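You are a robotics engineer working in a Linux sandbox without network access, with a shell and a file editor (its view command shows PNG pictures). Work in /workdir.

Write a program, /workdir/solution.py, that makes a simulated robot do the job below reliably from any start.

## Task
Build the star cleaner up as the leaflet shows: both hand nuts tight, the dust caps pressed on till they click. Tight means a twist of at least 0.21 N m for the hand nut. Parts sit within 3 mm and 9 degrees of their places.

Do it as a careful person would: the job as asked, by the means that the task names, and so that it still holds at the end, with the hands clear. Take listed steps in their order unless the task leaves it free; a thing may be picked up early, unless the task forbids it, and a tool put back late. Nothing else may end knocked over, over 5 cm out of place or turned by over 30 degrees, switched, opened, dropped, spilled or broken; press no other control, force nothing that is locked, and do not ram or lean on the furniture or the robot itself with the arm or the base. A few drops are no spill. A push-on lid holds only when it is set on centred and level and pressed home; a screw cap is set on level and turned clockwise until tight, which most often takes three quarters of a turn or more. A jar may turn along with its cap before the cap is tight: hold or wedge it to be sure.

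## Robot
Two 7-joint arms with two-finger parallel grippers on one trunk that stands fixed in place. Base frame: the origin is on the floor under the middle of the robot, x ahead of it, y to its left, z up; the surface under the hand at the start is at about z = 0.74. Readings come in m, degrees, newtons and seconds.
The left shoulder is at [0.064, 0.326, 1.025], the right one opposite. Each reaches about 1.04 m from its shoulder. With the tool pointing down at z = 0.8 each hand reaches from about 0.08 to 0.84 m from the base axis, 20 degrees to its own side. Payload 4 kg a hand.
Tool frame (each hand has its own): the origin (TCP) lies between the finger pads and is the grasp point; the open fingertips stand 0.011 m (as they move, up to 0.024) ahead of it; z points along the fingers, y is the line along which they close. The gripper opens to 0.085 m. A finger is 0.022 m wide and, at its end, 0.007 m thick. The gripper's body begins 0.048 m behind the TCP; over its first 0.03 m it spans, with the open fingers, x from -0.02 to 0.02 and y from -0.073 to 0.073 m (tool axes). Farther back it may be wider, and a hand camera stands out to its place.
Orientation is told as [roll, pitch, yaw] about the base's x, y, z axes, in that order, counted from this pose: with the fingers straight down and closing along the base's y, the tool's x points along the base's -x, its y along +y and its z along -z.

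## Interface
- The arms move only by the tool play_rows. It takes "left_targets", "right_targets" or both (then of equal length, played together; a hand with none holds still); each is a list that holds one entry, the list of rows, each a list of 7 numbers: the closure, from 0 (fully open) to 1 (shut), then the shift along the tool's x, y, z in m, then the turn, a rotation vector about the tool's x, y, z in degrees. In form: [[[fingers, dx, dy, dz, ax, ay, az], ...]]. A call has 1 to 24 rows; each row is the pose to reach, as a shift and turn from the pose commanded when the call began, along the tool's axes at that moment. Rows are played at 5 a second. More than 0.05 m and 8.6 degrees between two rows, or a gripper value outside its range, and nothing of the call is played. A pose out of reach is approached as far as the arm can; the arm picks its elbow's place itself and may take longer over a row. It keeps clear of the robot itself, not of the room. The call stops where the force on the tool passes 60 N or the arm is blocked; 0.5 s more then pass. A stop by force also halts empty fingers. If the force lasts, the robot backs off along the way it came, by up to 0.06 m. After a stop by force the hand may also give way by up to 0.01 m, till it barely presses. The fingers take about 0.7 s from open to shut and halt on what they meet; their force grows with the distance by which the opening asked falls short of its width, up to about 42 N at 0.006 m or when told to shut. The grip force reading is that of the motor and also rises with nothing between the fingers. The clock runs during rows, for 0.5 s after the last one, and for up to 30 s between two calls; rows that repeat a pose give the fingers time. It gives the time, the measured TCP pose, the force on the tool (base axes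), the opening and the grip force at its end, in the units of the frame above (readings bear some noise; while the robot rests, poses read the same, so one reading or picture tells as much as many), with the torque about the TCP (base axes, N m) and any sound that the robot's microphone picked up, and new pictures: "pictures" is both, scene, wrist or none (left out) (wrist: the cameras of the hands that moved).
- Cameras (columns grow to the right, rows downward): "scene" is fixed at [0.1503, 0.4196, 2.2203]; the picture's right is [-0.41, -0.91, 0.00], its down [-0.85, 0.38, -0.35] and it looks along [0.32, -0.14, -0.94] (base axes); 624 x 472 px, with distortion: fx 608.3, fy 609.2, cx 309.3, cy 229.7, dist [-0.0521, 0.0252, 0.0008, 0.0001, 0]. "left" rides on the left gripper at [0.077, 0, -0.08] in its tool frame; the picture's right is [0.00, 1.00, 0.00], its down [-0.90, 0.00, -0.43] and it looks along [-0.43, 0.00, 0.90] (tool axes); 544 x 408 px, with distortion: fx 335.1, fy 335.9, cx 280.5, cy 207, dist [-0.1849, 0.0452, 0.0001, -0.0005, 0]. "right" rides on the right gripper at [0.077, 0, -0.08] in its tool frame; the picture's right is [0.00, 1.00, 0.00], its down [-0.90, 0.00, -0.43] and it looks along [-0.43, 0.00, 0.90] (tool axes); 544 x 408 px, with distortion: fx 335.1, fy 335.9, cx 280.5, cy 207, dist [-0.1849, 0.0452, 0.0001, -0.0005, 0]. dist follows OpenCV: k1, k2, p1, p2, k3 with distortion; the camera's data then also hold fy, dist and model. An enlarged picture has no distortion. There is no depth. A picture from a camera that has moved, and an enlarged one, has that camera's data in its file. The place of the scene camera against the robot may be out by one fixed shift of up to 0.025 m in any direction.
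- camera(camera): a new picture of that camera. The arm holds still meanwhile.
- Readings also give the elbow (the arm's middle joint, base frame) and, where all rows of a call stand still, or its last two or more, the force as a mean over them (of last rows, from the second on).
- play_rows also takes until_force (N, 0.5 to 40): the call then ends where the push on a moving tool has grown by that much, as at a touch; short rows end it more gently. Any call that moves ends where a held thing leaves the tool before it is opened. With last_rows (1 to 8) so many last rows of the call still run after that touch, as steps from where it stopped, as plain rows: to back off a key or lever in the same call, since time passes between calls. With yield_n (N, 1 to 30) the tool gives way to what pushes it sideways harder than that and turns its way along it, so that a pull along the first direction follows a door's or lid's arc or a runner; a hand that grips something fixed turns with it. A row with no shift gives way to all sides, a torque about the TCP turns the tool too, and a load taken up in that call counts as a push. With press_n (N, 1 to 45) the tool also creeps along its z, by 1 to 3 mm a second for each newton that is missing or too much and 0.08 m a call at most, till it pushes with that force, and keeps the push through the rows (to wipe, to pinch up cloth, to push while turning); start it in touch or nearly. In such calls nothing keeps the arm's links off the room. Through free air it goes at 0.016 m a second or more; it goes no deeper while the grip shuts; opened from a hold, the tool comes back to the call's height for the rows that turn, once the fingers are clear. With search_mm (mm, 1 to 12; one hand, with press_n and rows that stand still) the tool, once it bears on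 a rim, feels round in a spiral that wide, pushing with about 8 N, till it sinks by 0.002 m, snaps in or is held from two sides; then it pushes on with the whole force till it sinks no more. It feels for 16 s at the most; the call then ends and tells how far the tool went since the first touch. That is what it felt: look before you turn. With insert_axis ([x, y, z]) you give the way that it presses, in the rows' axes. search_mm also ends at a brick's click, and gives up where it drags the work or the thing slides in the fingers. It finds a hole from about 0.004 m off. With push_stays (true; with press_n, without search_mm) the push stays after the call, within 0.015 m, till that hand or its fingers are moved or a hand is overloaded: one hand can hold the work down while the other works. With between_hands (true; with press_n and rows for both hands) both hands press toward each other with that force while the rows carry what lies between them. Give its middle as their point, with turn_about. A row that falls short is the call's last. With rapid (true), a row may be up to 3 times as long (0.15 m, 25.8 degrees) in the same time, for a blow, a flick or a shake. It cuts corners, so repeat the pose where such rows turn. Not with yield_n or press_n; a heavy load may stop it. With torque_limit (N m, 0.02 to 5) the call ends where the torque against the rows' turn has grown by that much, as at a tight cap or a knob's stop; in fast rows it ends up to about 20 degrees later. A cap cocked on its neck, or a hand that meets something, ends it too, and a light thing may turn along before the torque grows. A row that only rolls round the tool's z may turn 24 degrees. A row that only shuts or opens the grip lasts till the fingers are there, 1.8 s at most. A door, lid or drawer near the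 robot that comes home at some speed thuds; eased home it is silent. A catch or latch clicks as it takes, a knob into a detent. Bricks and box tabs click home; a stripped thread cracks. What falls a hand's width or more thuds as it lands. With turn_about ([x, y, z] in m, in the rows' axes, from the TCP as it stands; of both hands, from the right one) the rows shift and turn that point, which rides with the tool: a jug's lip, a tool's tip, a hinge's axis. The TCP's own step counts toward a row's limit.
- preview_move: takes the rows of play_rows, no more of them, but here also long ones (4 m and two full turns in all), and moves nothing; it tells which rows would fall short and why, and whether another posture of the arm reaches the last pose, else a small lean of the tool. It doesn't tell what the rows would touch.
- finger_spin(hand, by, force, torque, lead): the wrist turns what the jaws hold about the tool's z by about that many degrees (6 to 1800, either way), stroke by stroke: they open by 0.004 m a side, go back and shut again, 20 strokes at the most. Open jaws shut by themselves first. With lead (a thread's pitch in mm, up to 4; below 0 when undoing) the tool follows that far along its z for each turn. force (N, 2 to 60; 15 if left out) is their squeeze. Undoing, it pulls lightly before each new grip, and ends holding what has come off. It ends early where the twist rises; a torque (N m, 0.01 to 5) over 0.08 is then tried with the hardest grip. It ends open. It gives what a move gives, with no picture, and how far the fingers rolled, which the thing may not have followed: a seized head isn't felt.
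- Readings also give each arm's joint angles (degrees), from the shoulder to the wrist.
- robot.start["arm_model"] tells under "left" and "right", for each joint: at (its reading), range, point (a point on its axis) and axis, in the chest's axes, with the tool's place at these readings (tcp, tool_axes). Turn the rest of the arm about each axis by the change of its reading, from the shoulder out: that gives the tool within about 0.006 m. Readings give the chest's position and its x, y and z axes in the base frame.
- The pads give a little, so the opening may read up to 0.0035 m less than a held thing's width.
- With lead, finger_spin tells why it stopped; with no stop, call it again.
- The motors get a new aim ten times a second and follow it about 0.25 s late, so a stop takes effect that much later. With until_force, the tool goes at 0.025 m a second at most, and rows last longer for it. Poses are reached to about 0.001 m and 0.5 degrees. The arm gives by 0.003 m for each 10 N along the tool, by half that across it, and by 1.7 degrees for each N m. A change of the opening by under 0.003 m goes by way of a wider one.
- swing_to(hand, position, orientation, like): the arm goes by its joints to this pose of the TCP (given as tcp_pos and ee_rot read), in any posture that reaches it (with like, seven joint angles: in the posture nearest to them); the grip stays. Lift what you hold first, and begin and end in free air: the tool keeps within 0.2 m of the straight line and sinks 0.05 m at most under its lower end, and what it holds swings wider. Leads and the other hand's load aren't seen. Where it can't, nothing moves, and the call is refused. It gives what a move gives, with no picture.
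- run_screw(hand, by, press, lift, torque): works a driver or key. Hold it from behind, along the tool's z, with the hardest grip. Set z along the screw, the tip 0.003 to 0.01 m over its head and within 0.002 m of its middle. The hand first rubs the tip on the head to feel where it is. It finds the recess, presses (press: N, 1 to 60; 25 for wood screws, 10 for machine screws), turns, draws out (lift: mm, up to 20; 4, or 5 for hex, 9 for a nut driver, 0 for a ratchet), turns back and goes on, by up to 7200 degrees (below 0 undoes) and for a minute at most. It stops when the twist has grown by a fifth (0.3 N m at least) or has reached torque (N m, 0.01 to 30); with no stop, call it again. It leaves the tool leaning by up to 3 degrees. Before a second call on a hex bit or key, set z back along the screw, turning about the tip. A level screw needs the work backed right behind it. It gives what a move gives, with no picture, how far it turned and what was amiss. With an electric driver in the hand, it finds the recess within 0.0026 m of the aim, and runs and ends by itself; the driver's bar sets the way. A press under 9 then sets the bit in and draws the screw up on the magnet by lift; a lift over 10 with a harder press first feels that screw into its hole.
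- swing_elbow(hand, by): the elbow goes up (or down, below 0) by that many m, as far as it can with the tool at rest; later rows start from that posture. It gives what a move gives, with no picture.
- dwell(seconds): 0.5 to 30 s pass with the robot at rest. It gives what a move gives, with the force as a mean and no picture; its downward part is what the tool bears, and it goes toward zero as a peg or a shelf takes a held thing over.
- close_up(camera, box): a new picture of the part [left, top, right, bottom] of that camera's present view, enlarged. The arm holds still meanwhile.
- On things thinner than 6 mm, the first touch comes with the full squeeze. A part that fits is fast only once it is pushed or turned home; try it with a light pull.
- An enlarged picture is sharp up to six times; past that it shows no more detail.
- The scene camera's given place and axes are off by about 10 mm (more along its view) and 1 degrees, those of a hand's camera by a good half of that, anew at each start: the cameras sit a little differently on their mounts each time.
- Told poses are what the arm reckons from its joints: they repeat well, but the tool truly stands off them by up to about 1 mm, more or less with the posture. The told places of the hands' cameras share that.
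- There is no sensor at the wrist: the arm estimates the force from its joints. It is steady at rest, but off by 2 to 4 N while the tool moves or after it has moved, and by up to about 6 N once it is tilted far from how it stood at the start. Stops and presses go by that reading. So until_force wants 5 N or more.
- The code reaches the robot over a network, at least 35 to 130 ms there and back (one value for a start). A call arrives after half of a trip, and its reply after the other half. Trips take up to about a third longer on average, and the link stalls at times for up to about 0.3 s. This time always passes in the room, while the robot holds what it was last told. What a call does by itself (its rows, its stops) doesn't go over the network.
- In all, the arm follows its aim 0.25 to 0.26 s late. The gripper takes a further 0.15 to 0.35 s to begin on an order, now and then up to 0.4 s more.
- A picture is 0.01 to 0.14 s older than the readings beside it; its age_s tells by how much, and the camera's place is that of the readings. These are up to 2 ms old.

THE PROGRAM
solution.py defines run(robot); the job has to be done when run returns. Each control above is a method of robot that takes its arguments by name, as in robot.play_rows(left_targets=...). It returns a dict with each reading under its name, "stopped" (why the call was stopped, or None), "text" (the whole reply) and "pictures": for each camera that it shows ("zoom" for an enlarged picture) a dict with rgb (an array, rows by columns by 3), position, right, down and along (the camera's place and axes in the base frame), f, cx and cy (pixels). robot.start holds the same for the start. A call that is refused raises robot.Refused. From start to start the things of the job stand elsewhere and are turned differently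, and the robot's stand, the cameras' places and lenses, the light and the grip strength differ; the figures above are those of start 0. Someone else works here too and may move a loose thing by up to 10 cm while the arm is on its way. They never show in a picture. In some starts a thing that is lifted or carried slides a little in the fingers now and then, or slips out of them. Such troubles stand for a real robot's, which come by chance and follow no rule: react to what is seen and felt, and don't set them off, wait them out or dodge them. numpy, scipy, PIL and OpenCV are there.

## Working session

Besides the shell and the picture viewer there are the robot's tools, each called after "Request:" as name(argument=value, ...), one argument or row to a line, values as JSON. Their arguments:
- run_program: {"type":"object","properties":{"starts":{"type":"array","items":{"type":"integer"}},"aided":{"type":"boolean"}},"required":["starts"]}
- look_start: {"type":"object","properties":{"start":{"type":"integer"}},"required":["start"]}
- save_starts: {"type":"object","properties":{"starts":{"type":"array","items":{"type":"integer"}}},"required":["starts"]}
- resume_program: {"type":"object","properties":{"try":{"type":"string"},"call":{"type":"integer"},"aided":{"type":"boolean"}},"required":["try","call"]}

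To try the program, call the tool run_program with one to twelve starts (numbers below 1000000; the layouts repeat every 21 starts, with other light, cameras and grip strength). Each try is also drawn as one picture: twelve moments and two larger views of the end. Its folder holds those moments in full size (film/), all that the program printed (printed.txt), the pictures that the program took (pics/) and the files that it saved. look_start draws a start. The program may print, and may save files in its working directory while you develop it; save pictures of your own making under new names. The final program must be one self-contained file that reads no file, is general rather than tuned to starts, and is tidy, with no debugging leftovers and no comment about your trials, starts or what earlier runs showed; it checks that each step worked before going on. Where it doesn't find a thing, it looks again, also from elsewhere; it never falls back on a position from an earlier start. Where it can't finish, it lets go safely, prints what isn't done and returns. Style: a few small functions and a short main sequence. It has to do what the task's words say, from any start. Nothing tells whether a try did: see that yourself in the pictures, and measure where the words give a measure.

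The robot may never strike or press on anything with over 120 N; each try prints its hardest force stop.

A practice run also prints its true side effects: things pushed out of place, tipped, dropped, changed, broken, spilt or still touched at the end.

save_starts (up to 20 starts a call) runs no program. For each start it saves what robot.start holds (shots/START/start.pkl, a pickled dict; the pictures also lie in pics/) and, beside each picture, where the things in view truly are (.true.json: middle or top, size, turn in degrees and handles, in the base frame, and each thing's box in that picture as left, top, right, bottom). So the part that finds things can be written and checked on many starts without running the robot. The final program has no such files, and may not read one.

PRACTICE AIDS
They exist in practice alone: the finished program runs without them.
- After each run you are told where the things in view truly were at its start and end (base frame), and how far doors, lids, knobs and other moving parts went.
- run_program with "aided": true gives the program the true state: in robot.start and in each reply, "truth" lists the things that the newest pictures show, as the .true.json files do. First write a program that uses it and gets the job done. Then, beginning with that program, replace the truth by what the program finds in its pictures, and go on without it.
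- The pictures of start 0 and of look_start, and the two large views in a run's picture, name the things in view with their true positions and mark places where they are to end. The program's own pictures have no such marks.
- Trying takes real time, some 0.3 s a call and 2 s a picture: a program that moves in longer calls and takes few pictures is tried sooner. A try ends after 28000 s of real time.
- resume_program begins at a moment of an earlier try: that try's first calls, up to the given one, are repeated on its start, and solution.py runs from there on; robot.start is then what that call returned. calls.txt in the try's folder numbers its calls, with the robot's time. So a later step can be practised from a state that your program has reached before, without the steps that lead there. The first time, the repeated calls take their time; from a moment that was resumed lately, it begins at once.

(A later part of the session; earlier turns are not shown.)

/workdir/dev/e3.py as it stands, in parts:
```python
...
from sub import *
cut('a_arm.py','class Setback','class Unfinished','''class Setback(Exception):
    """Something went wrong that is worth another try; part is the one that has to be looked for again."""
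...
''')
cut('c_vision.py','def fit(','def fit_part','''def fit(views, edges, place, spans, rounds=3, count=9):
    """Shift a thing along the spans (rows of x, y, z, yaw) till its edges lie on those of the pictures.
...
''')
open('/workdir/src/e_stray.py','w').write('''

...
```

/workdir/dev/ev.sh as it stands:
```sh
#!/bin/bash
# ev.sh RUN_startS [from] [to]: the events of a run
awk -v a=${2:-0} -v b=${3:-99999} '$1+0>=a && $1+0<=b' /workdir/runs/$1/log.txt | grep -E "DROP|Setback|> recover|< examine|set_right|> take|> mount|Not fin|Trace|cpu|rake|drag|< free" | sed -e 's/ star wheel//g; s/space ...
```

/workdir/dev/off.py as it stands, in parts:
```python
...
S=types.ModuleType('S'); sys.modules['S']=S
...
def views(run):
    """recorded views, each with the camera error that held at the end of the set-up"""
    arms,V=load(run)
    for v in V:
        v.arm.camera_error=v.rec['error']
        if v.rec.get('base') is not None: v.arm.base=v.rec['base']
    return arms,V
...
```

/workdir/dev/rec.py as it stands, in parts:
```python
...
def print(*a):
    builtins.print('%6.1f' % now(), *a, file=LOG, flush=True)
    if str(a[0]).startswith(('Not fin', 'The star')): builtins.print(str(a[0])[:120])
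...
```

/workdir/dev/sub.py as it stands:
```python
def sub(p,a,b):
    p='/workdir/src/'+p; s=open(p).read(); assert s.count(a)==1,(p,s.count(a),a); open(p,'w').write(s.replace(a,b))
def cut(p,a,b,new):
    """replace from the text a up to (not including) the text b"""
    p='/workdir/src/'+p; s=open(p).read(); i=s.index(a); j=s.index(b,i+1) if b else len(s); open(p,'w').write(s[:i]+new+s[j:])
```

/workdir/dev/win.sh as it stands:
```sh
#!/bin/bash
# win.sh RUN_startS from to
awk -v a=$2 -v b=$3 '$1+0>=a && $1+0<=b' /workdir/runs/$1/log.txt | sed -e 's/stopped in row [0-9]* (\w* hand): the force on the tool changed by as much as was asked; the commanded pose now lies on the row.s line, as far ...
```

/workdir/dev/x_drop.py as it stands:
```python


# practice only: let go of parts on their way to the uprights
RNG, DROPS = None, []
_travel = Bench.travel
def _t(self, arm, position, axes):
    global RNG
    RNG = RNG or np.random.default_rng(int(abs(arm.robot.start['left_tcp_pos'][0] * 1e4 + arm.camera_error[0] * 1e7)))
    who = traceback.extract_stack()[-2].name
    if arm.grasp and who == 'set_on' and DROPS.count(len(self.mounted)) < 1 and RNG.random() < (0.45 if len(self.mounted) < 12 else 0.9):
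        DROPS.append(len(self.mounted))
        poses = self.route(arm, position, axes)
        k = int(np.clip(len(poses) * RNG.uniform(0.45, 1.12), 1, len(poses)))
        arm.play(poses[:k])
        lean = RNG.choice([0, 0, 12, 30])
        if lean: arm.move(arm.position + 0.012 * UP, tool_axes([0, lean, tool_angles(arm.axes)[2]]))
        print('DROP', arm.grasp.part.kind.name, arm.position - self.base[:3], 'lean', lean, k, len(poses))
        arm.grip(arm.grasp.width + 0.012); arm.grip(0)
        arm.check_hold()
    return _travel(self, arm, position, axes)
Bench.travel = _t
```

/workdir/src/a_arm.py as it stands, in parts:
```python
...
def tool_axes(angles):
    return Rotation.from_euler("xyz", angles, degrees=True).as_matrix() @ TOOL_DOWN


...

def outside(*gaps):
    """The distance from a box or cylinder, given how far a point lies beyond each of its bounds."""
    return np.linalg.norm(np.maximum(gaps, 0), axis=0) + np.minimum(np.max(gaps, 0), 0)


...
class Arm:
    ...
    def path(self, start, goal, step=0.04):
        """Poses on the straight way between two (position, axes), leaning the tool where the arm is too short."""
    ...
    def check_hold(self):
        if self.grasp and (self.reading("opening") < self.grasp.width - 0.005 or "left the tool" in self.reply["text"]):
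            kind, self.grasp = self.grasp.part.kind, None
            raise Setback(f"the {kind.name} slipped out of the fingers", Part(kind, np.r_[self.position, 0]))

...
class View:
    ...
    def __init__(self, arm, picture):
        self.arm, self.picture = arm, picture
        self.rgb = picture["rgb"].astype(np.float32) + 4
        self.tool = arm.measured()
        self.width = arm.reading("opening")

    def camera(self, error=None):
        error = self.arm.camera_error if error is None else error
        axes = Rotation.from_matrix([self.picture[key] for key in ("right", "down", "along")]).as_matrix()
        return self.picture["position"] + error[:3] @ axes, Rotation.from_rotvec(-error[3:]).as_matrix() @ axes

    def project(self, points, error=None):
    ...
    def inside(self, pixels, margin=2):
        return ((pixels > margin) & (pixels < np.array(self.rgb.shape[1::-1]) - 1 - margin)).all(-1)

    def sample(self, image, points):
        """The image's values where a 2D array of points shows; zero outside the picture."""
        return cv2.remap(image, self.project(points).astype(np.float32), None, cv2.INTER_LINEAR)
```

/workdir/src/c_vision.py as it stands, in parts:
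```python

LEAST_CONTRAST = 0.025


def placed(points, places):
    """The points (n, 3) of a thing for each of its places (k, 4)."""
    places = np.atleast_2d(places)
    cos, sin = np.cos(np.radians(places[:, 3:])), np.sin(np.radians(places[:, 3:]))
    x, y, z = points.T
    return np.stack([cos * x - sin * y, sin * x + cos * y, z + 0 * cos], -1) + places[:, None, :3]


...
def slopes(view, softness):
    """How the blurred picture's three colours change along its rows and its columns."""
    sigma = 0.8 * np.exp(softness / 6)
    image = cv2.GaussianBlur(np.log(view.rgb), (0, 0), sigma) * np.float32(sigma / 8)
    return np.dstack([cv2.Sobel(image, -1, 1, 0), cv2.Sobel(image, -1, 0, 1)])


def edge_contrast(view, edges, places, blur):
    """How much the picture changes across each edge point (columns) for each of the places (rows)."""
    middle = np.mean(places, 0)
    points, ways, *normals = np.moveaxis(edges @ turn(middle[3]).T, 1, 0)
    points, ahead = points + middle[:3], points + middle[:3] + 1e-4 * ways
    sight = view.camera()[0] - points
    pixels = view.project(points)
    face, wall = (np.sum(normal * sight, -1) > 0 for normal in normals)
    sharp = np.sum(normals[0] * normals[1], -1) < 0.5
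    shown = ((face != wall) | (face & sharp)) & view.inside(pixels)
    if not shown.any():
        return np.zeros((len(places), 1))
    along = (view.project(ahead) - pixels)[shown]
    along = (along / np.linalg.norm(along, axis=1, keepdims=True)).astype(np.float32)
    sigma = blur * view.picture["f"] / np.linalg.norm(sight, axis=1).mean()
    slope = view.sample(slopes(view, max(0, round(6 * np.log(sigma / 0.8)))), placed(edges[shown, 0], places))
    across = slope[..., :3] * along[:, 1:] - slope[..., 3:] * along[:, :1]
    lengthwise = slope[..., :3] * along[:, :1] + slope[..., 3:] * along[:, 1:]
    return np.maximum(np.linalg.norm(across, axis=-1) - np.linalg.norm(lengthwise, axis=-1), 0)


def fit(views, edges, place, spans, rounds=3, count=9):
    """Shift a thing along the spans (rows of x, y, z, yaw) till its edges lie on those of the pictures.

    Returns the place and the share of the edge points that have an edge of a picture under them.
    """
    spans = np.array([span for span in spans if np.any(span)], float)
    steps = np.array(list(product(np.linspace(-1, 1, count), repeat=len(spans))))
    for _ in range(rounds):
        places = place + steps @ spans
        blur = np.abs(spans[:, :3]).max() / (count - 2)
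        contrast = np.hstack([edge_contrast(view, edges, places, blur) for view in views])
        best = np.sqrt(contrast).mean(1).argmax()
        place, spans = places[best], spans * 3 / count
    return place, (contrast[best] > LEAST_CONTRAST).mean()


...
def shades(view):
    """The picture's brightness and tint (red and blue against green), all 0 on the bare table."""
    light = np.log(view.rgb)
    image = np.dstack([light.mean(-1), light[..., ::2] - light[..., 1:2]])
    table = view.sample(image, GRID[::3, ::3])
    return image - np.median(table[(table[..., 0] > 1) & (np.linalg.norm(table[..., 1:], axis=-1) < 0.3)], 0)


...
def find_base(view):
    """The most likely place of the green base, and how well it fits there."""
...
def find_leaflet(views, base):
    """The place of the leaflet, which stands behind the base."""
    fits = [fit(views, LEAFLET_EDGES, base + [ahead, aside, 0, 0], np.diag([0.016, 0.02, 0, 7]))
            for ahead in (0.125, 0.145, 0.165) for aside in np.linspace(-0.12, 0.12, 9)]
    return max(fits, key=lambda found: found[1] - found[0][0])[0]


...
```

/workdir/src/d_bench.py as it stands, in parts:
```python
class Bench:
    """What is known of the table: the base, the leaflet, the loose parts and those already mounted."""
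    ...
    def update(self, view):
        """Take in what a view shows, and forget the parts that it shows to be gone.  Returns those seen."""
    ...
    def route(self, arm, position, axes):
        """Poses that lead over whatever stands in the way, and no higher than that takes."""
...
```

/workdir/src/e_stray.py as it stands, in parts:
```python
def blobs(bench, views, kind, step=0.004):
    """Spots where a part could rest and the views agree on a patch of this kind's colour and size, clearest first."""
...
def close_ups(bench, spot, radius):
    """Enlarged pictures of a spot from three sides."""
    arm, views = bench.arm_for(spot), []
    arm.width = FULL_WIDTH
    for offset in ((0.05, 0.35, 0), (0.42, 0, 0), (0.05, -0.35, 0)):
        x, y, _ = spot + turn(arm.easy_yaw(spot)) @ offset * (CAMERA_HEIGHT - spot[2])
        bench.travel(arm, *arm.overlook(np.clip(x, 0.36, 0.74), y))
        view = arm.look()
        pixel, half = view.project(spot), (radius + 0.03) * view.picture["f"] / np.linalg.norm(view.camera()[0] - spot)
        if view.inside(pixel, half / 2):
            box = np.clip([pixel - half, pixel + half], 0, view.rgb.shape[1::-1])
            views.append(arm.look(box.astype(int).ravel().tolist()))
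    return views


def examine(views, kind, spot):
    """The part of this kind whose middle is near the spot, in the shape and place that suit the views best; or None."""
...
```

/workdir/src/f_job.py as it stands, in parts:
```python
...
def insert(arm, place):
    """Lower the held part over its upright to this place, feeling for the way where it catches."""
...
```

```bash
cd /workdir; cat > dev/mem2.py <<'E'
import sys,time,resource,tracemalloc; sys.path.insert(0,'dev')
rss=lambda:resource.getrusage(resource.RUSAGE_SELF).ru_maxrss//1024
from off import *
print('imports',rss())
import off
_g=glob.glob; off.glob.glob=lambda p:(sorted(_g(p))[:40] if 'view' in p else _g(p))
arms,V=views('025_start72'); print('views',rss())
tracemalloc.start(); T=time.time()
def peak(n,r=''):
    global T
    print(n,[round(x/1e6) for x in tracemalloc.get_traced_memory()], round(time.time()-T,1),'rss',rss(),r); tracemalloc.reset_peak(); T=time.time()
base=np.array([0.6745,-0.07,0.74,0])
peak('find_base',S.find_base(V[1]))
leaf=S.find_leaflet([V[1],V[4],V[9]],base); peak('leaflet',leaf)
b=S.Bench([arms['left'],arms['right']],base,leaf)
for v in V[1:10]: b.update(v)
peak('update',len(b.loose))
peak('uprights',S.fit(V[24:28],S.UPRIGHT_EDGES,base,np.diag([0.006, 0.006, 0.003, 1.5]), 4))
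peak('route',len(b.route(arms['left'],np.array([0.7,-0.2,0.8]),S.tool_axes([0,0,100]))))
peak('blobs',len(S.blobs(b,V[2:10],S.ORANGE)))
peak('examine',S.examine(V[24:27],S.NUT,np.array([0.69,-0.17,0.8])))
E
python3 dev/mem2.py
python3 - <<'E'
import sys; sys.path.insert(0,'dev')
from sub import *
sub('a_arm.py','''        return cv2.remap(image, self.project(points).astype(np.float32), None, cv2.INTER_LINEAR)
''','''        pixels = np.vstack([self.project(rows).astype(np.float32) for rows in portions(points)])
        return cv2.remap(image, pixels, None, cv2.INTER_LINEAR)
''')
sub('a_arm.py','''def outside(''','''def portions(rows):
    """A long array in pieces, to be worked on with little memory."""
    return np.array_split(rows, len(rows) // 100 + 1)


def outside(''')
cut('c_vision.py','    slope = view.sample(slopes(view','def fit(','''    image, contrast = slopes(view, max(0, round(6 * np.log(sigma / 0.8)))), []
    for some in portions(places):
        slope = view.sample(image, placed(edges[shown, 0], some))
        across = slope[..., :3] * along[:, 1:] - slope[..., 3:] * along[:, :1]
        lengthwise = slope[..., :3] * along[:, :1] + slope[..., 3:] * along[:, 1:]
        contrast.append(np.linalg.norm(across, axis=-1) - np.linalg.norm(lengthwise, axis=-1))
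    return np.maximum(np.vstack(contrast), 0)


''')
E
echo; python3 dev/mem2.py
```

```text
imports 123
views 248
find_base [16, 62] 0.3 rss 314 (array([ 0.6741, -0.0711,  0.74  , -0.0926]), np.float64(0.873015873015873))
leaflet [53, 67] 2.7 rss 317 [ 0.8151 -0.1028  0.74   -0.7778]
update [86, 148] 6.1 rss 405 17
uprights [129, 344] 2.7 rss 620 (array([ 0.6737, -0.0706,  0.7403, -0.0972]), np.float64(0.8246268656716418))
route [128, 137] 0.1 rss 620 31
blobs [128, 229] 2.7 rss 620 0
examine [128, 144] 7.3 rss 620 None

imports 123
views 248
find_base [16, 28] 0.2 rss 280 (array([ 0.6741, -0.0711,  0.74  , -0.0926]), np.float64(0.873015873015873))
leaflet [53, 62] 3.4 rss 315 [ 0.8151 -0.1028  0.74   -0.7778]
update [86, 115] 6.5 rss 372 17
uprights [129, 192] 2.7 rss 473 (array([ 0.6737, -0.0706,  0.7403, -0.0972]), np.float64(0.8246268656716418))
route [128, 137] 0.1 rss 473 31
blobs [128, 229] 3.5 rss 499 0
examine [128, 144] 10.8 rss 499 None
```

```bash
cd /workdir; for r in runs/025_*; do echo $r $(grep -c Setback $r/log.txt) $(grep -c "> take" $r/log.txt) seated $(grep -c find_seated $r/log.txt) swing $(grep -c swing_to $r/log.txt) "|" $(grep Setback $r/log.txt | sed 's/.*Setback: the //; s/ star wheel//; s/ out of the fingers//' | tr '\n' ' ' | cut -c1-200); done; paste <(grep "> mount" runs/019_start30/log.txt | awk '{print $1}') <(grep "> mount" runs/025_start72/log.txt | awk '{print $1, $4}') | tr '\n' ';'
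```

```text
runs/025_start63 1 26 seated 22 swing 2 | orange is not in its place.
runs/025_start64 2 26 seated 19 swing 3 | bridge bar slipped. dust cap slipped.
runs/025_start65 1 24 seated 19 swing 2 | fingers did not close on the orange.
runs/025_start66 2 26 seated 19 swing 3 | orange slipped. fingers did not close on the bridge bar.
runs/025_start67 2 26 seated 19 swing 2 | fingers did not close on the spacer ring. spacer ring slipped.
runs/025_start68 4 25 seated 19 swing 2 | orange slipped. spacer ring slipped. fingers did not close on the spacer ring. spacer ring slipped.
runs/025_start69 1 23 seated 19 swing 2 | fingers did not close on the orange.
runs/025_start70 0 0 seated 0 swing 2 |
runs/025_start71 2 22 seated 19 swing 2 | spacer ring slipped. blue slipped.
runs/025_start72 0 24 seated 19 swing 2 |
runs/025_start73 0 0 seated 0 swing 2 |
runs/025_start89 0 21 seated 19 swing 2 |
235.8	227.5 orange;261.9	260.7 spacer;288.4	293.2 blue;317.3	326.2 spacer;343.1	358.0 orange;401.5	431.0 spacer;427.5	460.9 blue;454.6	492.2 spacer;480.7	522.1 orange;537.5	588.8 spacer;561.0	617.9 blue;587.5	650.1 spacer;612.0	679.4 bridge;691.2	776.0 hand;933.9	1043.5 hand;1151.1	1309.1 dust;1175.5	1337.5 dust;
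```

```bash
cd /workdir; grep -n "\.rgb" src/*.py | cut -c1-170; python3 - <<'E'
import sys; sys.path.insert(0,'dev')
from sub import *
sub('a_arm.py','''        self.rgb = picture["rgb"].astype(np.float32) + 4
''','''        self.size = np.array(picture["rgb"].shape[1::-1])
''')
sub('a_arm.py','''    def camera(self, error=None):''','''    def light(self):
        """The picture on a logarithmic scale, on which a contrast is the same in any light."""
        return np.log(self.picture["rgb"] + np.float32(4))

    def camera(self, error=None):''')
sub('a_arm.py','pixels < np.array(self.rgb.shape[1::-1]) - 1 - margin','pixels < self.size - 1 - margin')
sub('e_stray.py','view.rgb.shape[1::-1]','view.size')
sub('c_vision.py','light = np.log(view.rgb)','light = view.light()')
cut('c_vision.py','    """How the blurred picture','def edge_contrast(','''    """How the blurred picture's three colours change along its rows and its columns, in SLOPE_UNITs."""
    sigma = 0.8 * np.exp(softness / 6)
    image = cv2.GaussianBlur(view.light(), (0, 0), sigma) * np.float32(sigma / 8 / SLOPE_UNIT)
    return np.dstack([cv2.Sobel(image, -1, 1, 0), cv2.Sobel(image, -1, 0, 1)]).round().astype(np.int16)


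''')
sub('c_vision.py','LEAST_CONTRAST = 0.025\n','LEAST_CONTRAST = 0.025\nSLOPE_UNIT = 1e-4\n')
sub('c_vision.py','return np.maximum(np.vstack(contrast), 0)','return np.maximum(np.vstack(contrast), 0) * SLOPE_UNIT')
sub('c_vision.py','''        contrast = np.hstack([edge_contrast(view, edges, places, blur) for view in views])
        best = np.sqrt(contrast).mean(1).argmax()
        place, spans = places[best], spans * 3 / count
    return place, (contrast[best] > LEAST_CONTRAST).mean()
''','''        contrasts = [edge_contrast(view, edges, places, blur) for view in views]
        best = sum(np.sqrt(contrast).sum(1) for contrast in contrasts).argmax()
        place, spans = places[best], spans * 3 / count
    return place, np.mean(np.hstack([contrast[best] for contrast in contrasts]) > LEAST_CONTRAST)
''')
E
grep -n "\.rgb" src/*.py dev/rec.py dev/off.py; python3 dev/mem2.py; cat dev/regress.py | head -40
```

```text
src/a_arm.py:203:        self.rgb = picture["rgb"].astype(np.float32) + 4
src/a_arm.py:224:        return ((pixels > margin) & (pixels < np.array(self.rgb.shape[1::-1]) - 1 - margin)).all(-1)
src/c_vision.py:18:    image = cv2.GaussianBlur(np.log(view.rgb), (0, 0), sigma) * np.float32(sigma / 8)
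src/c_vision.py:74:    light = np.log(view.rgb)
src/e_stray.py:35:            box = np.clip([pixel - half, pixel + half], 0, view.rgb.shape[1::-1])
imports 123
views 135
find_base [8, 23] 0.2 rss 169 (array([ 0.6741, -0.0711,  0.74  , -0.0926]), np.float64(0.8756613756613757))
leaflet [27, 38] 3.0 rss 184 [ 0.8151 -0.1028  0.74   -0.7778]
update [43, 73] 5.9 rss 228 17
uprights [65, 119] 2.5 rss 268 (array([ 0.6737, -0.0706,  0.7403, -0.0972]), np.float64(0.8246268656716418))
route [64, 73] 0.1 rss 268 31
blobs [64, 165] 3.3 rss 348 0
examine [64, 80] 9.6 rss 348 None
import sys; sys.path.insert(0,'dev')
from off import *
import importlib
O=types.ModuleType('O'); sys.modules['O']=O
exec(compile(open('dev/good_019.py').read(),'old','exec'),O.__dict__)
n=d=0
for run in sys.argv[1:]:
    arms,V=views(run)
    for i,v in enumerate(V[:26:2]):
        a=O.find_parts(v); b=S.find_parts(v); n+=len(a)
        for p in a:
            if not any(q.kind.name==p.kind.name and np.linalg.norm(q.place[:2]-p.place[:2])<0.001 for q in b): print(run,2*i,'lost',p.kind.name,p.place,round(p.quality,2))
        for q in b:
            if not any(q.kind.name==p.kind.name and np.linalg.norm(q.place[:2]-p.place[:2])<0.001 for p in a): print(run,2*i,'new',q.kind.name,q.place,round(q.quality,2))
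    print(run,O.find_base(V[1]),S.find_base(V[1]))
print(n)
```

```bash
cd /workdir; t=$(grep "Setback" runs/025_start63/log.txt | awk '{print int($1)}'); dev/win.sh 025_start63 $((t-32)) $((t+90)) 210 | grep -v overlook; echo; dev/ev.sh 025_start64 | grep -A9 "cap slipped" | cut -c1-150; grep -h "find_seated" runs/025_*/log.txt | awk '{print $NF}' | sort -n | head -12 | tr '\n' ' '; echo;  grep -h "check_grasp \[" runs/025_*/log.txt | awk '{print $NF}' | sort -n | head -12 | tr '\n' ' '
```

```text
 543.3 view 54 look_down left [0.674 0.114 0.947] [ 0. -0. 90.] 
 543.3 find_seated [-0.1 -1.1 1.4 0. ] 0.85
 543.3 > mount orange 0.033 0.8360000000000001
 543.3 > pick G(left orange[0.4626, 0.074, 0.74, -20.8652] q0.84 yaw 159 lean 0 room 0.016 sh [0. 0. 0.] sc 0.0197)
 547.9 view 55 look_again left [0.463 0.073 0.842] [ 0. 0. 160.] 
 547.9 > take G(left orange[0.4628, 0.0737, 0.74, -20.9247] q0.99 yaw 159 lean 0 room 0.016 sh [0. 0. 0.] sc 0.0197)
 557.1 < pick G(left orange[0.4628, 0.0737, 0.74, -20.9247] q0.99 yaw 159 lean 0 room 0.016 sh [0. 0. 0.] sc 0.0197)
 560.6 play left False {} ['stopped in row 14 (left hand): the held thing left the tool; '] aim [0.6738 0.1138 0.9266] at [0.664 0.1127 0.938 ] [0.9, -1.0, 0.4] 0.0204 
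 562.1 view 56 look_down left [0.674 0.113 0.947] [-0. 0. 90.] 
 562.1 find_seated [ 0.9 0.6 6.7 -3. ] 0.33
 564.4 view 57 look_down left [0.643 0.114 0.948] [-0. 0. 90.] 
 564.4 find_seated [-0.5 -1.4 -6.7 6.3] 0.42
 567.4 view 58 look_down left [0.703 0.114 0.947] [ 0. 0. 90.] 
 567.4 find_seated [ 0.5 -1.2 -6.5 -8. ] 0.36
 567.4 Setback: the orange is not in its place.
 567.4 > recover orange 
 623.6 view 68 close_ups left [0.334 0.082 1.046] [ 0. 25. 138.] 
 623.6 view 69 close_ups left [0.334 0.082 1.046] [ 0. 25. 138.] 
 626.8 view 70 close_ups left [0.325 0.255 1.045] [ 0. 25. 164.] 
 626.8 view 71 close_ups left [0.325 0.255 1.045] [ 0. 25. 164.] 
 629.8 view 72 close_ups left [0.429 0.322 1.044] [ 0. 25. 178.] 
 629.8 view 73 close_ups left [0.429 0.322 1.044] [ 0. 25. 178.] 
 629.8 > examine [3] orange 
 629.8 < examine orange tilt 0[0.4291, 0.1819, 0.74, 7.8704] q1.00
 629.8 > mount orange 0.033 0.8360000000000001
 629.8 > pick G(left orange[0.4291, 0.1819, 0.74, 7.8704] q1.00 yaw 188 lean 0 room 0.016 sh [0. 0. 0.] sc 0.0193)
 648.5 view 74 look_again left [0.429 0.181 0.842] [ 0. 0. -172.] 
 648.5 > take G(left orange[0.4294, 0.1816, 0.74, 7.783] q1.00 yaw 188 lean 0 room 0.016 sh [0. 0. 0.] sc 0.0193)

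1377.8 Setback: the cap slipped out of the fingers.
1377.8 > recover cap [ 0.653 -0.015 0.942 0. ]
1408.0 < examine cap tilt 90[0.566, 0.010, 0.740, 295.593] q0.89
1408.0 > set_right cap tilt 90[0.566, 0.010, 0.740, 295.593] q0.89
1408.0 > take G(left cap tilt 90[0.566, 0.010, 0.740, 295.593] q0.89 yaw 116 lean 6 room 0.016 sh [0. 0. 0.] sc 0.011) -0.012 0.01
1427.0 < free_place cap tilt 90[0.56, 0.019, 0.74, 58.167] q1.00
1437.7 < set_right [ 0.56 0.019 0.74 58.167]
1452.9 < examine cap tilt 90[0.560, 0.019, 0.740, 59.222] q0.95
1452.9 > set_right cap tilt 90[0.560, 0.019, 0.740, 59.222] q0.95
1452.9 > take G(left cap tilt 90[0.560, 0.019, 0.740, 59.222] q0.95 yaw 59 lean 0 room 0.016 sh [0. 0. 0.] sc 0.013) -0.012 0.01
0.33 0.36 0.42 0.68 0.72 0.74 0.74 0.76 0.77 0.77 0.77 0.78 
0.76 0.77 0.77 0.77 0.77 0.78 0.78 0.78 0.78 0.78 0.79 0.79 
```

```bash
cd /workdir; python3 - <<'E'
import glob,re,collections,numpy as np
Q=collections.defaultdict(list); G=collections.defaultdict(list)
for f in sorted(glob.glob('runs/02[3-5]_*/log.txt'))+sorted(glob.glob('runs/019_*/log.txt')):
    L=open(f).read().split('\n'); kind=None
    for i,l in enumerate(L):
        if '> mount' in l: kind=' '.join(l.split()[3:5])+' '+l.split()[-1][:5]
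        if 'find_seated' in l and not any('not in its place' in x for x in L[i:i+7]):
            Q[kind].append((float(l.split()[-1]),f[5:-8],l.split()[0],re.findall(r'\[(.*)\]',l)[0].split()[2]))
        if 'check_grasp [' in l: G[kind[:-6]].append((float(l.split()[-1]),f[5:-8],l.split()[0]))
for k,v in Q.items():
    v.sort(); dz=np.array([float(x[3]) for x in v]); print(k,len(v),[x[0] for x in v[:5]],v[0][1:],'dz',dz.min(),dz.max())
for k,v in G.items():
    v.sort(); print(k,len(v),[x[0] for x in v[:6]],v[0][1:])
E
```

```text
orange star 0.78 20 [0.85, 0.85, 0.85, 0.86, 0.86] ('023_start49', '238.4', '-0.7') dz -1.5 2.4
spacer ring 0.78 20 [0.76, 0.76, 0.77, 0.77, 0.77] ('023_start45', '455.9', '3.6') dz -1.7 3.7
blue star 0.794 20 [0.82, 0.82, 0.83, 0.83, 0.83] ('023_start47', '286.0', '-1.1') dz -2.2 0.6
spacer ring 0.794 20 [0.76, 0.78, 0.78, 0.79, 0.79] ('025_start65', '362.0', '1.') dz -1.0 3.2
orange star 0.808 20 [0.81, 0.81, 0.81, 0.82, 0.82] ('023_start47', '344.6', '-0.8') dz -1.1 3.5
spacer ring 0.808 20 [0.77, 0.77, 0.78, 0.79, 0.79] ('023_start51', '722.6', '0.7') dz -1.8 1.8
blue star 0.822 20 [0.78, 0.78, 0.79, 0.8, 0.8] ('024_start47', '517.6', '-0.8') dz -3.5 -0.3
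spacer ring 0.822 20 [0.79, 0.79, 0.79, 0.8, 0.8] ('024_start51', '611.3', '0.4') dz -0.4 3.5
orange star 0.836 19 [0.81, 0.81, 0.82, 0.82, 0.83] ('025_start63', '674.0', '-1.1') dz -2.4 1.1
spacer ring 0.836 19 [0.8, 0.8, 0.8, 0.8, 0.8] ('024_start47', '771.5', '-0.1') dz -0.7 1.9
blue star 0.850 19 [0.81, 0.82, 0.83, 0.83, 0.84] ('025_start67', '647.6', '-1.9') dz -3.1 1.5
spacer ring 0.850 17 [0.87, 0.87, 0.88, 0.88, 0.88] ('023_start42', '1761.5', '-0.6') dz -0.7 1.9
bridge bar 0.866 14 [0.68, 0.7, 0.72, 0.73, 0.74] ('025_start68', '823.8', '-0.6') dz -0.8 1.9
hand nut 0.878 56 [0.87, 0.9, 0.9, 0.9, 0.9] ('025_start89', '1114.1', '-0.3') dz -1.2 1.7
dust cap 0.878 27 [0.98, 0.98, 1.0, 1.0, 1.0] ('024_start47', '2034.1', '1.7') dz -1.9 1.8
orange sta 20 [0.91, 0.93, 0.94, 0.94, 0.94, 0.95] ('024_start51', '301.9')
spacer rin 18 [0.81, 0.82, 0.84, 0.84, 0.85, 0.85] ('025_start66', '250.2')
spacer ring 91 [0.75, 0.75, 0.76, 0.76, 0.76, 0.77] ('024_start44', '955.7')
orange star 39 [0.92, 0.93, 0.93, 0.93, 0.94, 0.94] ('025_start67', '328.5')
blue star 55 [0.86, 0.92, 0.92, 0.92, 0.92, 0.92] ('023_start50', '2405.6')
bridge bar 14 [0.83, 0.9, 0.91, 0.91, 0.92, 0.95] ('025_start89', '646.0')
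hand nut 28 [0.77, 0.78, 0.78, 0.79, 0.8, 0.81] ('025_start63', '915.0')
dust cap 27 [0.88, 0.88, 0.91, 0.91, 0.92, 0.93] ('025_start63', '1500.6')
```

```bash
cd /workdir; rm -rf dev/src_025; cp -r src dev/src_025; sed -i 's/RNG.uniform(0.45, 1.12)/RNG.uniform(0.5, 1.05)/; s/(0.45 if len(self.mounted) < 12 else 0.9)/(0.3 if len(self.mounted) < 12 else 0.7)/; s/RNG.choice(\[0, 0, 12, 30\])/RNG.choice([0, 0, 8, 16])/' dev/x_drop.py; cat src/*.py dev/rec.py dev/x_drop.py > solution.py; python3 -c "import ast;ast.parse(open('solution.py').read())"; df -h /workdir | tail -1; du -sh runs
```

```text
/dev/vda        252G   11G   71G  13% /
9.0G	runs
```

Request:
run_program(
  starts=[84,85,86,87,88,90,91,92,93,94],
)

```text
start 84: the program ran to its end; ended at 1997 s after 812 calls; force stops 0; side effects: none; picture: runs/026_start84/film.png
truly, at the start (base frame, m): orange star wheel middle [0.463, 0.073, 0.747], turned 159.0 degrees; spacer ring middle [0.635, -0.112, 0.747], turned 141.0 degrees; blue star wheel middle [0.704, -0.299, 0.747], turned 157.0 degrees; spacer ring middle [0.496, 0.249, 0.747], turned 98.0 degrees; orange star wheel middle [0.628, 0.305, 0.747], turned 17.0 degrees; spacer ring middle [0.412, 0.192, 0.747], turned 22.0 degrees; blue star wheel middle [0.741, -0.084, 0.747], turned 23.0 degrees; spacer ring middle [0.575, 0.025, 0.747], turned -41.0 degrees; orange star wheel middle [0.566, 0.496, 0.747], turned 8.0 degrees; spacer ring middle [0.738, -0.189, 0.747], turned -17.0 degrees; blue star wheel middle [0.57, -0.341, 0.747], turned -158.0 degrees; spacer ring middle [0.527, -0.031, 0.747], turned 83.0 degrees; bridge bar middle [0.797, 0.485, 0.746], turned -89.0 degrees; hand nut middle [0.748, 0.025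, 0.749], turned -96.0 degrees; dust cap middle [0.676, -0.192, 0.749], turned -104.0 degrees; hand nut middle [0.593, -0.216, 0.749], turned 67.0 degrees
truly, at the end (base frame, m): orange star wheel middle [0.674, 0.113, 0.843], turned 92.0 degrees; blue star wheel middle [0.674, 0.047, 0.829], turned 150.0 degrees; orange star wheel middle [0.674, 0.114, 0.815], turned -90.0 degrees; blue star wheel middle [0.674, 0.047, 0.857], turned 90.0 degrees; orange star wheel middle [0.674, 0.113, 0.787], turned -90.0 degrees; blue star wheel middle [0.674, 0.047, 0.801], turned 90.0 degrees; bridge bar middle [0.675, 0.081, 0.872], turned 90.0 degrees; hand nut middle [0.674, 0.18, 0.887], turned 79.0 degrees; dust cap middle [0.674, 0.113, 0.887], turned -148.0 degrees; hand nut middle [0.674, -0.02, 0.887], turned -100.0 degrees; dust cap middle [0.674, 0.047, 0.887], turned 79.0 degrees
The star cleaner is built.

start 85: the program ran to its end; ended at 2223 s after 919 calls; force stops 0; side effects: none; picture: runs/026_start85/film.png
truly, at the start (base frame, m): orange star wheel middle [0.442, 0.197, 0.747], turned -92.0 degrees; spacer ring middle [0.553, 0.089, 0.747], turned -42.0 degrees; blue star wheel middle [0.421, -0.107, 0.747], turned -66.0 degrees; spacer ring middle [0.787, -0.047, 0.747], turned -108.0 degrees; orange star wheel middle [0.608, 0.192, 0.747], turned -51.0 degrees; spacer ring middle [0.518, -0.075, 0.747], turned -161.0 degrees; blue star wheel middle [0.571, -0.226, 0.747], turned -56.0 degrees; spacer ring middle [0.573, 0.028, 0.747], turned 55.0 degrees; orange star wheel middle [0.636, 0.327, 0.747], turned 67.0 degrees; spacer ring middle [0.409, 0.04, 0.747], turned -34.0 degrees; blue star wheel middle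 [0.7, -0.307, 0.747], turned -11.0 degrees; spacer ring middle [0.453, -0.274, 0.747], turned 53.0 degrees; bridge bar middle [0.882, 0.324, 0.746], turned 109.0 degrees; hand nut middle [0.768, -0.168, 0.749], turned -58.0 degrees; dust cap middle [0.792, -0.346, 0.749], turned 20.0 degrees; hand nut middle [0.519, -0.367, 0.749], turned -99.0 degrees
truly, at the end (base frame, m): orange star wheel middle [0.674, 0.013, 0.815], turned -151.0 degrees; blue star wheel middle [0.674, -0.052, 0.829], turned -31.0 degrees; orange star wheel middle [0.674, 0.013, 0.843], turned -150.0 degrees; blue star wheel middle [0.674, -0.053, 0.801], turned 27.0 degrees; orange star wheel middle [0.674, 0.013, 0.787], turned -30.0 degrees; blue star wheel middle [0.674, -0.053, 0.857], turned 149.0 degrees; bridge bar middle [0.674, -0.02, 0.872], turned -90.0 degrees; hand nut middle [0.674, -0.12, 0.887], turned -4.0 degrees; dust cap middle [0.674, -0.053, 0.887], turned -133.0 degrees; hand nut middle [0.674, 0.08, 0.887], turned 170.0 degrees; dust cap middle [0.674, 0.013, 0.887], turned -45.0 degrees
The star cleaner is built.

start 86: the program ran to its end; ended at 3318 s after 1495 calls; force stops 0; side effects: none; picture: runs/026_start86/film.png
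truly, at the start (base frame, m): orange star wheel middle [0.538, 0.097, 0.747], turned 0.0 degrees; spacer ring middle [0.536, -0.014, 0.747], turned -36.0 degrees; blue star wheel middle [0.509, -0.286, 0.747], turned 99.0 degrees; spacer ring middle [0.413, -0.011, 0.747], turned 123.0 degrees; orange star wheel middle [0.384, 0.079, 0.747], turned 103.0 degrees; spacer ring middle [0.368, 0.217, 0.747], turned -37.0 degrees; blue star wheel middle [0.634, -0.22, 0.747], turned -4.0 degrees; spacer ring middle [0.408, -0.115, 0.747], turned -137.0 degrees; orange star wheel middle [0.549, 0.264, 0.747], turned 1.0 degrees; spacer ring middle [0.728, -0.214, 0.747], turned 141.0 degrees; blue star wheel middle [0.65, -0.499, 0.747], turned 163.0 degrees; spacer ring middle [0.782, 0.023, 0.747], turned -72.0 degrees; bridge bar middle [0.789, 0.374, 0.746], turned -114.0 degrees; hand nut middle [0.863, -0.325, 0.749], turned -48.0 degrees; hand nut middle [0.628, -0.311, 0.749], turned -140.0 degrees; dust cap middle [0.707, -0.343, 0.749], turned 84.0 degrees
truly, at the end (base frame, m): orange star wheel middle [0.527, 0.106, 0.747], turned -29.0 degrees; spacer ring middle [0.536, -0.014, 0.747], turned -36.0 degrees; blue star wheel middle [0.509, -0.286, 0.747], turned 99.0 degrees; spacer ring middle [0.413, -0.011, 0.747], turned 123.0 degrees; orange star wheel middle [0.674, 0.013, 0.787], turned 30.0 degrees; spacer ring middle [0.674, 0.014, 0.801], turned -112.0 degrees; blue star wheel middle [0.634, -0.22, 0.747], turned -4.0 degrees; spacer ring middle [0.408, -0.115, 0.747], turned -137.0 degrees; orange star wheel middle [0.52, 0.099, 0.761], turned -87.0 degrees; spacer ring middle [0.674, -0.053, 0.787], turned -131.0 degrees; blue star wheel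 middle [0.674, -0.053, 0.801], turned -90.0 degrees; spacer ring middle [0.782, 0.023, 0.747], turned -72.0 degrees; bridge bar middle [0.789, 0.374, 0.746], turned -114.0 degrees; hand nut middle [0.863, -0.325, 0.749], turned -48.0 degrees; dust cap middle [0.776, -0.504, 0.749], turned 114.0 degrees; hand nut middle [0.628, -0.311, 0.749], turned -140.0 degrees
Not finished: no orange star wheel was found. Not yet in place:

start 87: the program ran to its end; ended at 2145 s after 926 calls; force stops 0; side effects: none; picture: runs/026_start87/film.png
truly, at the start (base frame, m): orange star wheel middle [0.49, 0.161, 0.747], turned -18.0 degrees; spacer ring middle [0.567, -0.181, 0.747], turned 56.0 degrees; blue star wheel middle [0.581, -0.42, 0.747], turned 66.0 degrees; spacer ring middle [0.706, 0.104, 0.747], turned 136.0 degrees; orange star wheel middle [0.451, 0.005, 0.747], turned -82.0 degrees; spacer ring middle [0.773, -0.08, 0.747], turned 25.0 degrees; blue star wheel middle [0.332, -0.269, 0.747], turned -110.0 degrees; spacer ring middle [0.397, -0.146, 0.747], turned -116.0 degrees; orange star wheel middle [0.606, 0.328, 0.747], turned 172.0 degrees; spacer ring middle [0.549, -0.12, 0.747], turned 17.0 degrees; blue star wheel middle [0.718, -0.352, 0.747], turned 36.0 degrees; spacer ring middle [0.538, 0.052, 0.747], turned -52.0 degrees; bridge bar middle [0.792, 0.252, 0.746], turned -50.0 degrees; hand nut middle [0.592, -0.064, 0.749], turned 134.0 degrees; dust cap middle [0.687, -0.482, 0.749], turned 66.0 degrees; hand nut middle [0.793, -0.493, 0.749], turned -170.0 degrees
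truly, at the end (base frame, m): orange star wheel middle [0.674, -0.037, 0.815], turned 30.0 degrees; blue star wheel middle [0.674, -0.103, 0.829], turned 150.0 degrees; orange star wheel middle [0.674, -0.037, 0.787], turned -30.0 degrees; blue star wheel middle [0.674, -0.103, 0.857], turned -30.0 degrees; orange star wheel middle [0.674, -0.037, 0.843], turned 150.0 degrees; blue star wheel middle [0.674, -0.103, 0.801], turned 151.0 degrees; bridge bar middle [0.674, -0.07, 0.872], turned 90.0 degrees; hand nut middle [0.674, 0.03, 0.887], turned 169.0 degrees; dust cap middle [0.674, -0.103, 0.887], turned 159.0 degrees; hand nut middle [0.674, -0.17, 0.887], turned -54.0 degrees; dust cap middle [0.674, -0.037, 0.887], turned -17.0 degrees
The star cleaner is built.

start 88: the program ran to its end; ended at 2365 s after 995 calls; force stops 0; side effects: none; picture: runs/026_start88/film.png
truly, at the start (base frame, m): orange star wheel middle [0.506, 0.405, 0.747], turned -103.0 degrees; spacer ring middle [0.517, 0.097, 0.747], turned 129.0 degrees; blue star wheel middle [0.448, -0.115, 0.747], turned 27.0 degrees; spacer ring middle [0.587, 0.207, 0.747], turned -24.0 degrees; orange star wheel middle [0.897, 0.374, 0.747], turned -64.0 degrees; spacer ring middle [0.614, 0.277, 0.747], turned 101.0 degrees; blue star wheel middle [0.602, -0.155, 0.747], turned 99.0 degrees; spacer ring middle [0.722, 0.254, 0.747], turned -129.0 degrees; orange star wheel middle [0.484, 0.195, 0.747], turned -174.0 degrees; spacer ring middle [0.415, 0.039, 0.747], turned -92.0 degrees; blue star wheel middle [0.597, -0.284, 0.747], turned 18.0 degrees; spacer ring middle [0.546, -0.039, 0.747], turned -139.0 degrees; bridge bar middle [0.717, 0.404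, 0.746], turned -114.0 degrees; hand nut middle [0.494, -0.239, 0.749], turned -97.0 degrees; dust cap middle [0.853, -0.205, 0.749], turned -77.0 degrees; hand nut middle [0.857, -0.305, 0.749], turned 164.0 degrees
truly, at the end (base frame, m): orange star wheel middle [0.674, 0.113, 0.787], turned 150.0 degrees; blue star wheel middle [0.674, 0.047, 0.801], turned -30.0 degrees; orange star wheel middle [0.674, 0.113, 0.843], turned -149.0 degrees; blue star wheel middle [0.674, 0.047, 0.829], turned 31.0 degrees; orange star wheel middle [0.674, 0.113, 0.815], turned 89.0 degrees; blue star wheel middle [0.674, 0.047, 0.857], turned -30.0 degrees; bridge bar middle [0.675, 0.08, 0.872], turned 90.0 degrees; hand nut middle [0.674, 0.18, 0.887], turned -144.0 degrees; dust cap middle [0.674, 0.047, 0.887], turned 140.0 degrees; hand nut middle [0.674, -0.02, 0.887], turned -144.0 degrees; dust cap middle [0.674, 0.113, 0.887], turned -122.0 degrees
The star cleaner is built.

start 90: the program ran to its end; ended at 1836 s after 765 calls; force stops 0; side effects: none; picture: runs/026_start90/film.png
truly, at the start (base frame, m): orange star wheel middle [0.506, 0.109, 0.747], turned -165.0 degrees; spacer ring middle [0.557, -0.262, 0.747], turned 119.0 degrees; blue star wheel middle [0.541, -0.08, 0.747], turned 141.0 degrees; spacer ring middle [0.622, 0.175, 0.747], turned -20.0 degrees; orange star wheel middle [0.641, 0.062, 0.747], turned 107.0 degrees; spacer ring middle [0.527, -0.183, 0.747], turned 62.0 degrees; blue star wheel middle [0.648, -0.334, 0.747], turned 170.0 degrees; spacer ring middle [0.785, -0.262, 0.747], turned 151.0 degrees; orange star wheel middle [0.58, 0.275, 0.747], turned -31.0 degrees; spacer ring middle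 [0.774, -0.105, 0.747], turned -130.0 degrees; blue star wheel middle [0.328, -0.31, 0.747], turned 69.0 degrees; spacer ring middle [0.399, 0.029, 0.747], turned -30.0 degrees; bridge bar middle [0.762, 0.137, 0.746], turned 77.0 degrees; hand nut middle [0.629, -0.484, 0.749], turned -8.0 degrees; dust cap middle [0.66, -0.539, 0.749], turned -168.0 degrees; hand nut middle [0.742, -0.395, 0.749], turned 140.0 degrees
truly, at the end (base frame, m): orange star wheel middle [0.674, -0.087, 0.815], turned 30.0 degrees; blue star wheel middle [0.674, -0.153, 0.857], turned 155.0 degrees; orange star wheel middle [0.674, -0.087, 0.787], turned 150.0 degrees; blue star wheel middle [0.674, -0.153, 0.801], turned -90.0 degrees; orange star wheel middle [0.674, -0.087, 0.843], turned 30.0 degrees; blue star wheel middle [0.674, -0.153, 0.829], turned 150.0 degrees; bridge bar middle [0.674, -0.12, 0.872], turned 90.0 degrees; hand nut middle [0.674, -0.02, 0.887], turned 126.0 degrees; dust cap middle [0.674, -0.153, 0.887], turned 173.0 degrees; hand nut middle [0.674, -0.22, 0.887], turned -144.0 degrees; dust cap middle [0.674, -0.087, 0.887], turned 112.0 degrees
The star cleaner is built.

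start 91: the program ran to its end; ended at 2039 s after 821 calls; force stops 0; side effects: none; picture: runs/026_start91/film.png
truly, at the start (base frame, m): orange star wheel middle [0.517, 0.132, 0.747], turned -102.0 degrees; spacer ring middle [0.427, 0.034, 0.747], turned 131.0 degrees; blue star wheel middle [0.355, -0.269, 0.747], turned 147.0 degrees; spacer ring middle [0.513, -0.101, 0.747], turned -40.0 degrees; orange star wheel middle [0.662, 0.116, 0.747], turned -20.0 degrees; spacer ring middle [0.511, -0.042, 0.747], turned 43.0 degrees; blue star wheel middle [0.611, -0.295, 0.747], turned 44.0 degrees; spacer ring middle [0.584, -0.117, 0.747], turned -54.0 degrees; orange star wheel middle [0.532, 0.339, 0.747], turned 88.0 degrees; spacer ring middle [0.428, -0.025, 0.747], turned -176.0 degrees; blue star wheel middle [0.524, -0.489, 0.747], turned -10.0 degrees; spacer ring middle [0.771, -0.02, 0.747], turned -34.0 degrees; bridge bar middle [0.722, 0.305, 0.746], turned 111.0 degrees; hand nut middle [0.719, -0.548, 0.749], turned -163.0 degrees; dust cap middle [0.78, -0.162, 0.749], turned -42.0 degrees; hand nut middle [0.747, -0.312, 0.749], turned 2.0 degrees
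truly, at the end (base frame, m): orange star wheel middle [0.674, -0.037, 0.787], turned -35.0 degrees; blue star wheel middle [0.674, -0.102, 0.857], turned -150.0 degrees; orange star wheel middle [0.674, -0.037, 0.815], turned 90.0 degrees; blue star wheel middle [0.674, -0.102, 0.829], turned 150.0 degrees; orange star wheel middle [0.674, -0.036, 0.843], turned 90.0 degrees; blue star wheel middle [0.674, -0.103, 0.801], turned 90.0 degrees; bridge bar middle [0.674, -0.07, 0.872], turned -90.0 degrees; hand nut middle [0.674, 0.03, 0.887], turned -143.0 degrees; dust cap middle [0.674, -0.037, 0.887], turned 38.0 degrees; hand nut middle [0.674, -0.17, 0.887], turned 36.0 degrees; dust cap middle [0.674, -0.103, 0.887], turned -151.0 degrees
The star cleaner is built.

start 92: the program ran to its end; ended at 2513 s after 1070 calls; force stops 0; side effects: none; picture: runs/026_start92/film.png
truly, at the start (base frame, m): orange star wheel middle [0.491, 0.17, 0.747], turned -78.0 degrees; spacer ring middle [0.387, -0.182, 0.747], turned -145.0 degrees; blue star wheel middle [0.502, -0.392, 0.747], turned 150.0 degrees; spacer ring middle [0.381, -0.097, 0.747], turned 20.0 degrees; orange star wheel middle [0.639, 0.282, 0.747], turned -152.0 degrees; spacer ring middle [0.512, -0.09, 0.747], turned 172.0 degrees; blue star wheel middle [0.674, -0.261, 0.747], turned -59.0 degrees; spacer ring middle [0.579, -0.201, 0.747], turned -67.0 degrees; orange star wheel middle [0.517, 0.331, 0.747], turned 85.0 degrees; spacer ring middle [0.454, -0.045, 0.747], turned -133.0 degrees; blue star wheel middle [0.645, -0.411, 0.747], turned 83.0 degrees; spacer ring middle [0.585, 0.105, 0.747], turned -27.0 degrees; bridge bar middle [0.767, 0.297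, 0.746], turned -89.0 degrees; hand nut middle [0.56, 0.005, 0.749], turned -80.0 degrees; dust cap middle [0.774, -0.243, 0.749], turned -90.0 degrees; hand nut middle [0.913, -0.315, 0.749], turned -85.0 degrees
truly, at the end (base frame, m): orange star wheel middle [0.674, 0.013, 0.843], turned -151.0 degrees; blue star wheel middle [0.674, -0.053, 0.857], turned -31.0 degrees; blue star wheel middle [0.674, -0.053, 0.829], turned 30.0 degrees; blue star wheel middle [0.674, -0.053, 0.801], turned -150.0 degrees; bridge bar middle [0.674, -0.02, 0.872], turned 90.0 degrees; hand nut middle [0.744, 0.062, 0.749], turned -34.0 degrees; dust cap middle [0.774, -0.243, 0.749], turned -90.0 degrees; hand nut middle [0.674, 0.08, 0.887], turned -100.0 degrees; dust cap middle [0.765, -0.147, 0.749], turned 129.0 degrees
Not finished: no hand nut is within reach. Not yet in place:

start 93: the program ran to its end; ended at 1966 s after 820 calls; force stops 0; side effects: none; picture: runs/026_start93/film.png
truly, at the start (base frame, m): orange star wheel middle [0.532, 0.169, 0.747], turned -90.0 degrees; spacer ring middle [0.772, 0.002, 0.747], turned 143.0 degrees; blue star wheel middle [0.554, -0.187, 0.747], turned -23.0 degrees; spacer ring middle [0.557, 0.019, 0.747], turned -140.0 degrees; orange star wheel middle [0.709, 0.122, 0.747], turned -33.0 degrees; spacer ring middle [0.559, -0.098, 0.747], turned 180.0 degrees; blue star wheel middle [0.714, -0.267, 0.747], turned 90.0 degrees; spacer ring middle [0.342, 0.119, 0.747], turned -45.0 degrees; orange star wheel middle [0.465, 0.287, 0.747], turned -110.0 degrees; spacer ring middle [0.429, -0.097, 0.747], turned -49.0 degrees; blue star wheel middle [0.502, -0.507, 0.747], turned -1.0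 degrees; spacer ring middle [0.49, -0.034, 0.747], turned -82.0 degrees; bridge bar middle [0.9, 0.286, 0.746], turned -104.0 degrees; hand nut middle [0.69, -0.377, 0.749], turned 34.0 degrees; dust cap middle [0.751, -0.124, 0.749], turned 28.0 degrees; hand nut middle [0.626, -0.459, 0.749], turned 174.0 degrees
truly, at the end (base frame, m): orange star wheel middle [0.674, -0.037, 0.787], turned -28.0 degrees; blue star wheel middle [0.674, -0.103, 0.857], turned 90.0 degrees; orange star wheel middle [0.674, -0.037, 0.815], turned 27.0 degrees; blue star wheel middle [0.674, -0.103, 0.829], turned 151.0 degrees; orange star wheel middle [0.674, -0.037, 0.843], turned 151.0 degrees; blue star wheel middle [0.674, -0.103, 0.801], turned 90.0 degrees; bridge bar middle [0.674, -0.07, 0.872], turned -90.0 degrees; hand nut middle [0.744, -0.11, 0.749], turned -125.0 degrees; hand nut middle [0.674, 0.03, 0.887], turned 125.0 degrees; dust cap middle [0.824, -0.364, 0.749], turned -108.0 degrees
Not finished: no hand nut is within reach. Not yet in place:

start 94: the program ran to its end; ended at 1422 s after 527 calls; force stops 0; side effects: none; picture: runs/026_start94/film.png
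truly, at the start (base frame, m): orange star wheel middle [0.451, 0.007, 0.747], turned 177.0 degrees; spacer ring middle [0.567, 0.055, 0.747], turned -16.0 degrees; blue star wheel middle [0.547, -0.33, 0.747], turned -97.0 degrees; spacer ring middle [0.422, -0.173, 0.747], turned -139.0 degrees; orange star wheel middle [0.575, 0.142, 0.747], turned 2.0 degrees; spacer ring middle [0.536, -0.015, 0.747], turned 65.0 degrees; blue star wheel middle [0.549, -0.196, 0.747], turned -177.0 degrees; spacer ring middle [0.544, -0.426, 0.747], turned -173.0 degrees; orange star wheel middle [0.677, 0.26, 0.747], turned 75.0 degrees; spacer ring middle [0.572, -0.07, 0.747], turned 163.0 degrees; blue star wheel middle [0.625, -0.526, 0.747], turned -50.0 degrees; spacer ring middle [0.459, -0.305, 0.747], turned 98.0 degrees; bridge bar middle [0.812, 0.338, 0.746], turned 72.0 degrees; hand nut middle [0.83, -0.281, 0.749], turned -24.0 degrees; dust cap middle [0.669, -0.245, 0.749], turned -131.0 degrees; hand nut middle [0.708, -0.347, 0.749], turned 138.0 degrees
truly, at the end (base frame, m): orange star wheel middle [0.674, -0.037, 0.787], turned -150.0 degrees; orange star wheel middle [0.674, -0.037, 0.815], turned 30.0 degrees; blue star wheel middle [0.674, -0.103, 0.857], turned -90.0 degrees; blue star wheel middle [0.674, -0.103, 0.801], turned 30.0 degrees; bridge bar middle [0.674, -0.07, 0.872], turned 90.0 degrees; hand nut middle [0.674, -0.17, 0.887], turned -57.0 degrees; dust cap middle [0.674, -0.103, 0.887], turned -6.0 degrees
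The star cleaner is built.
```

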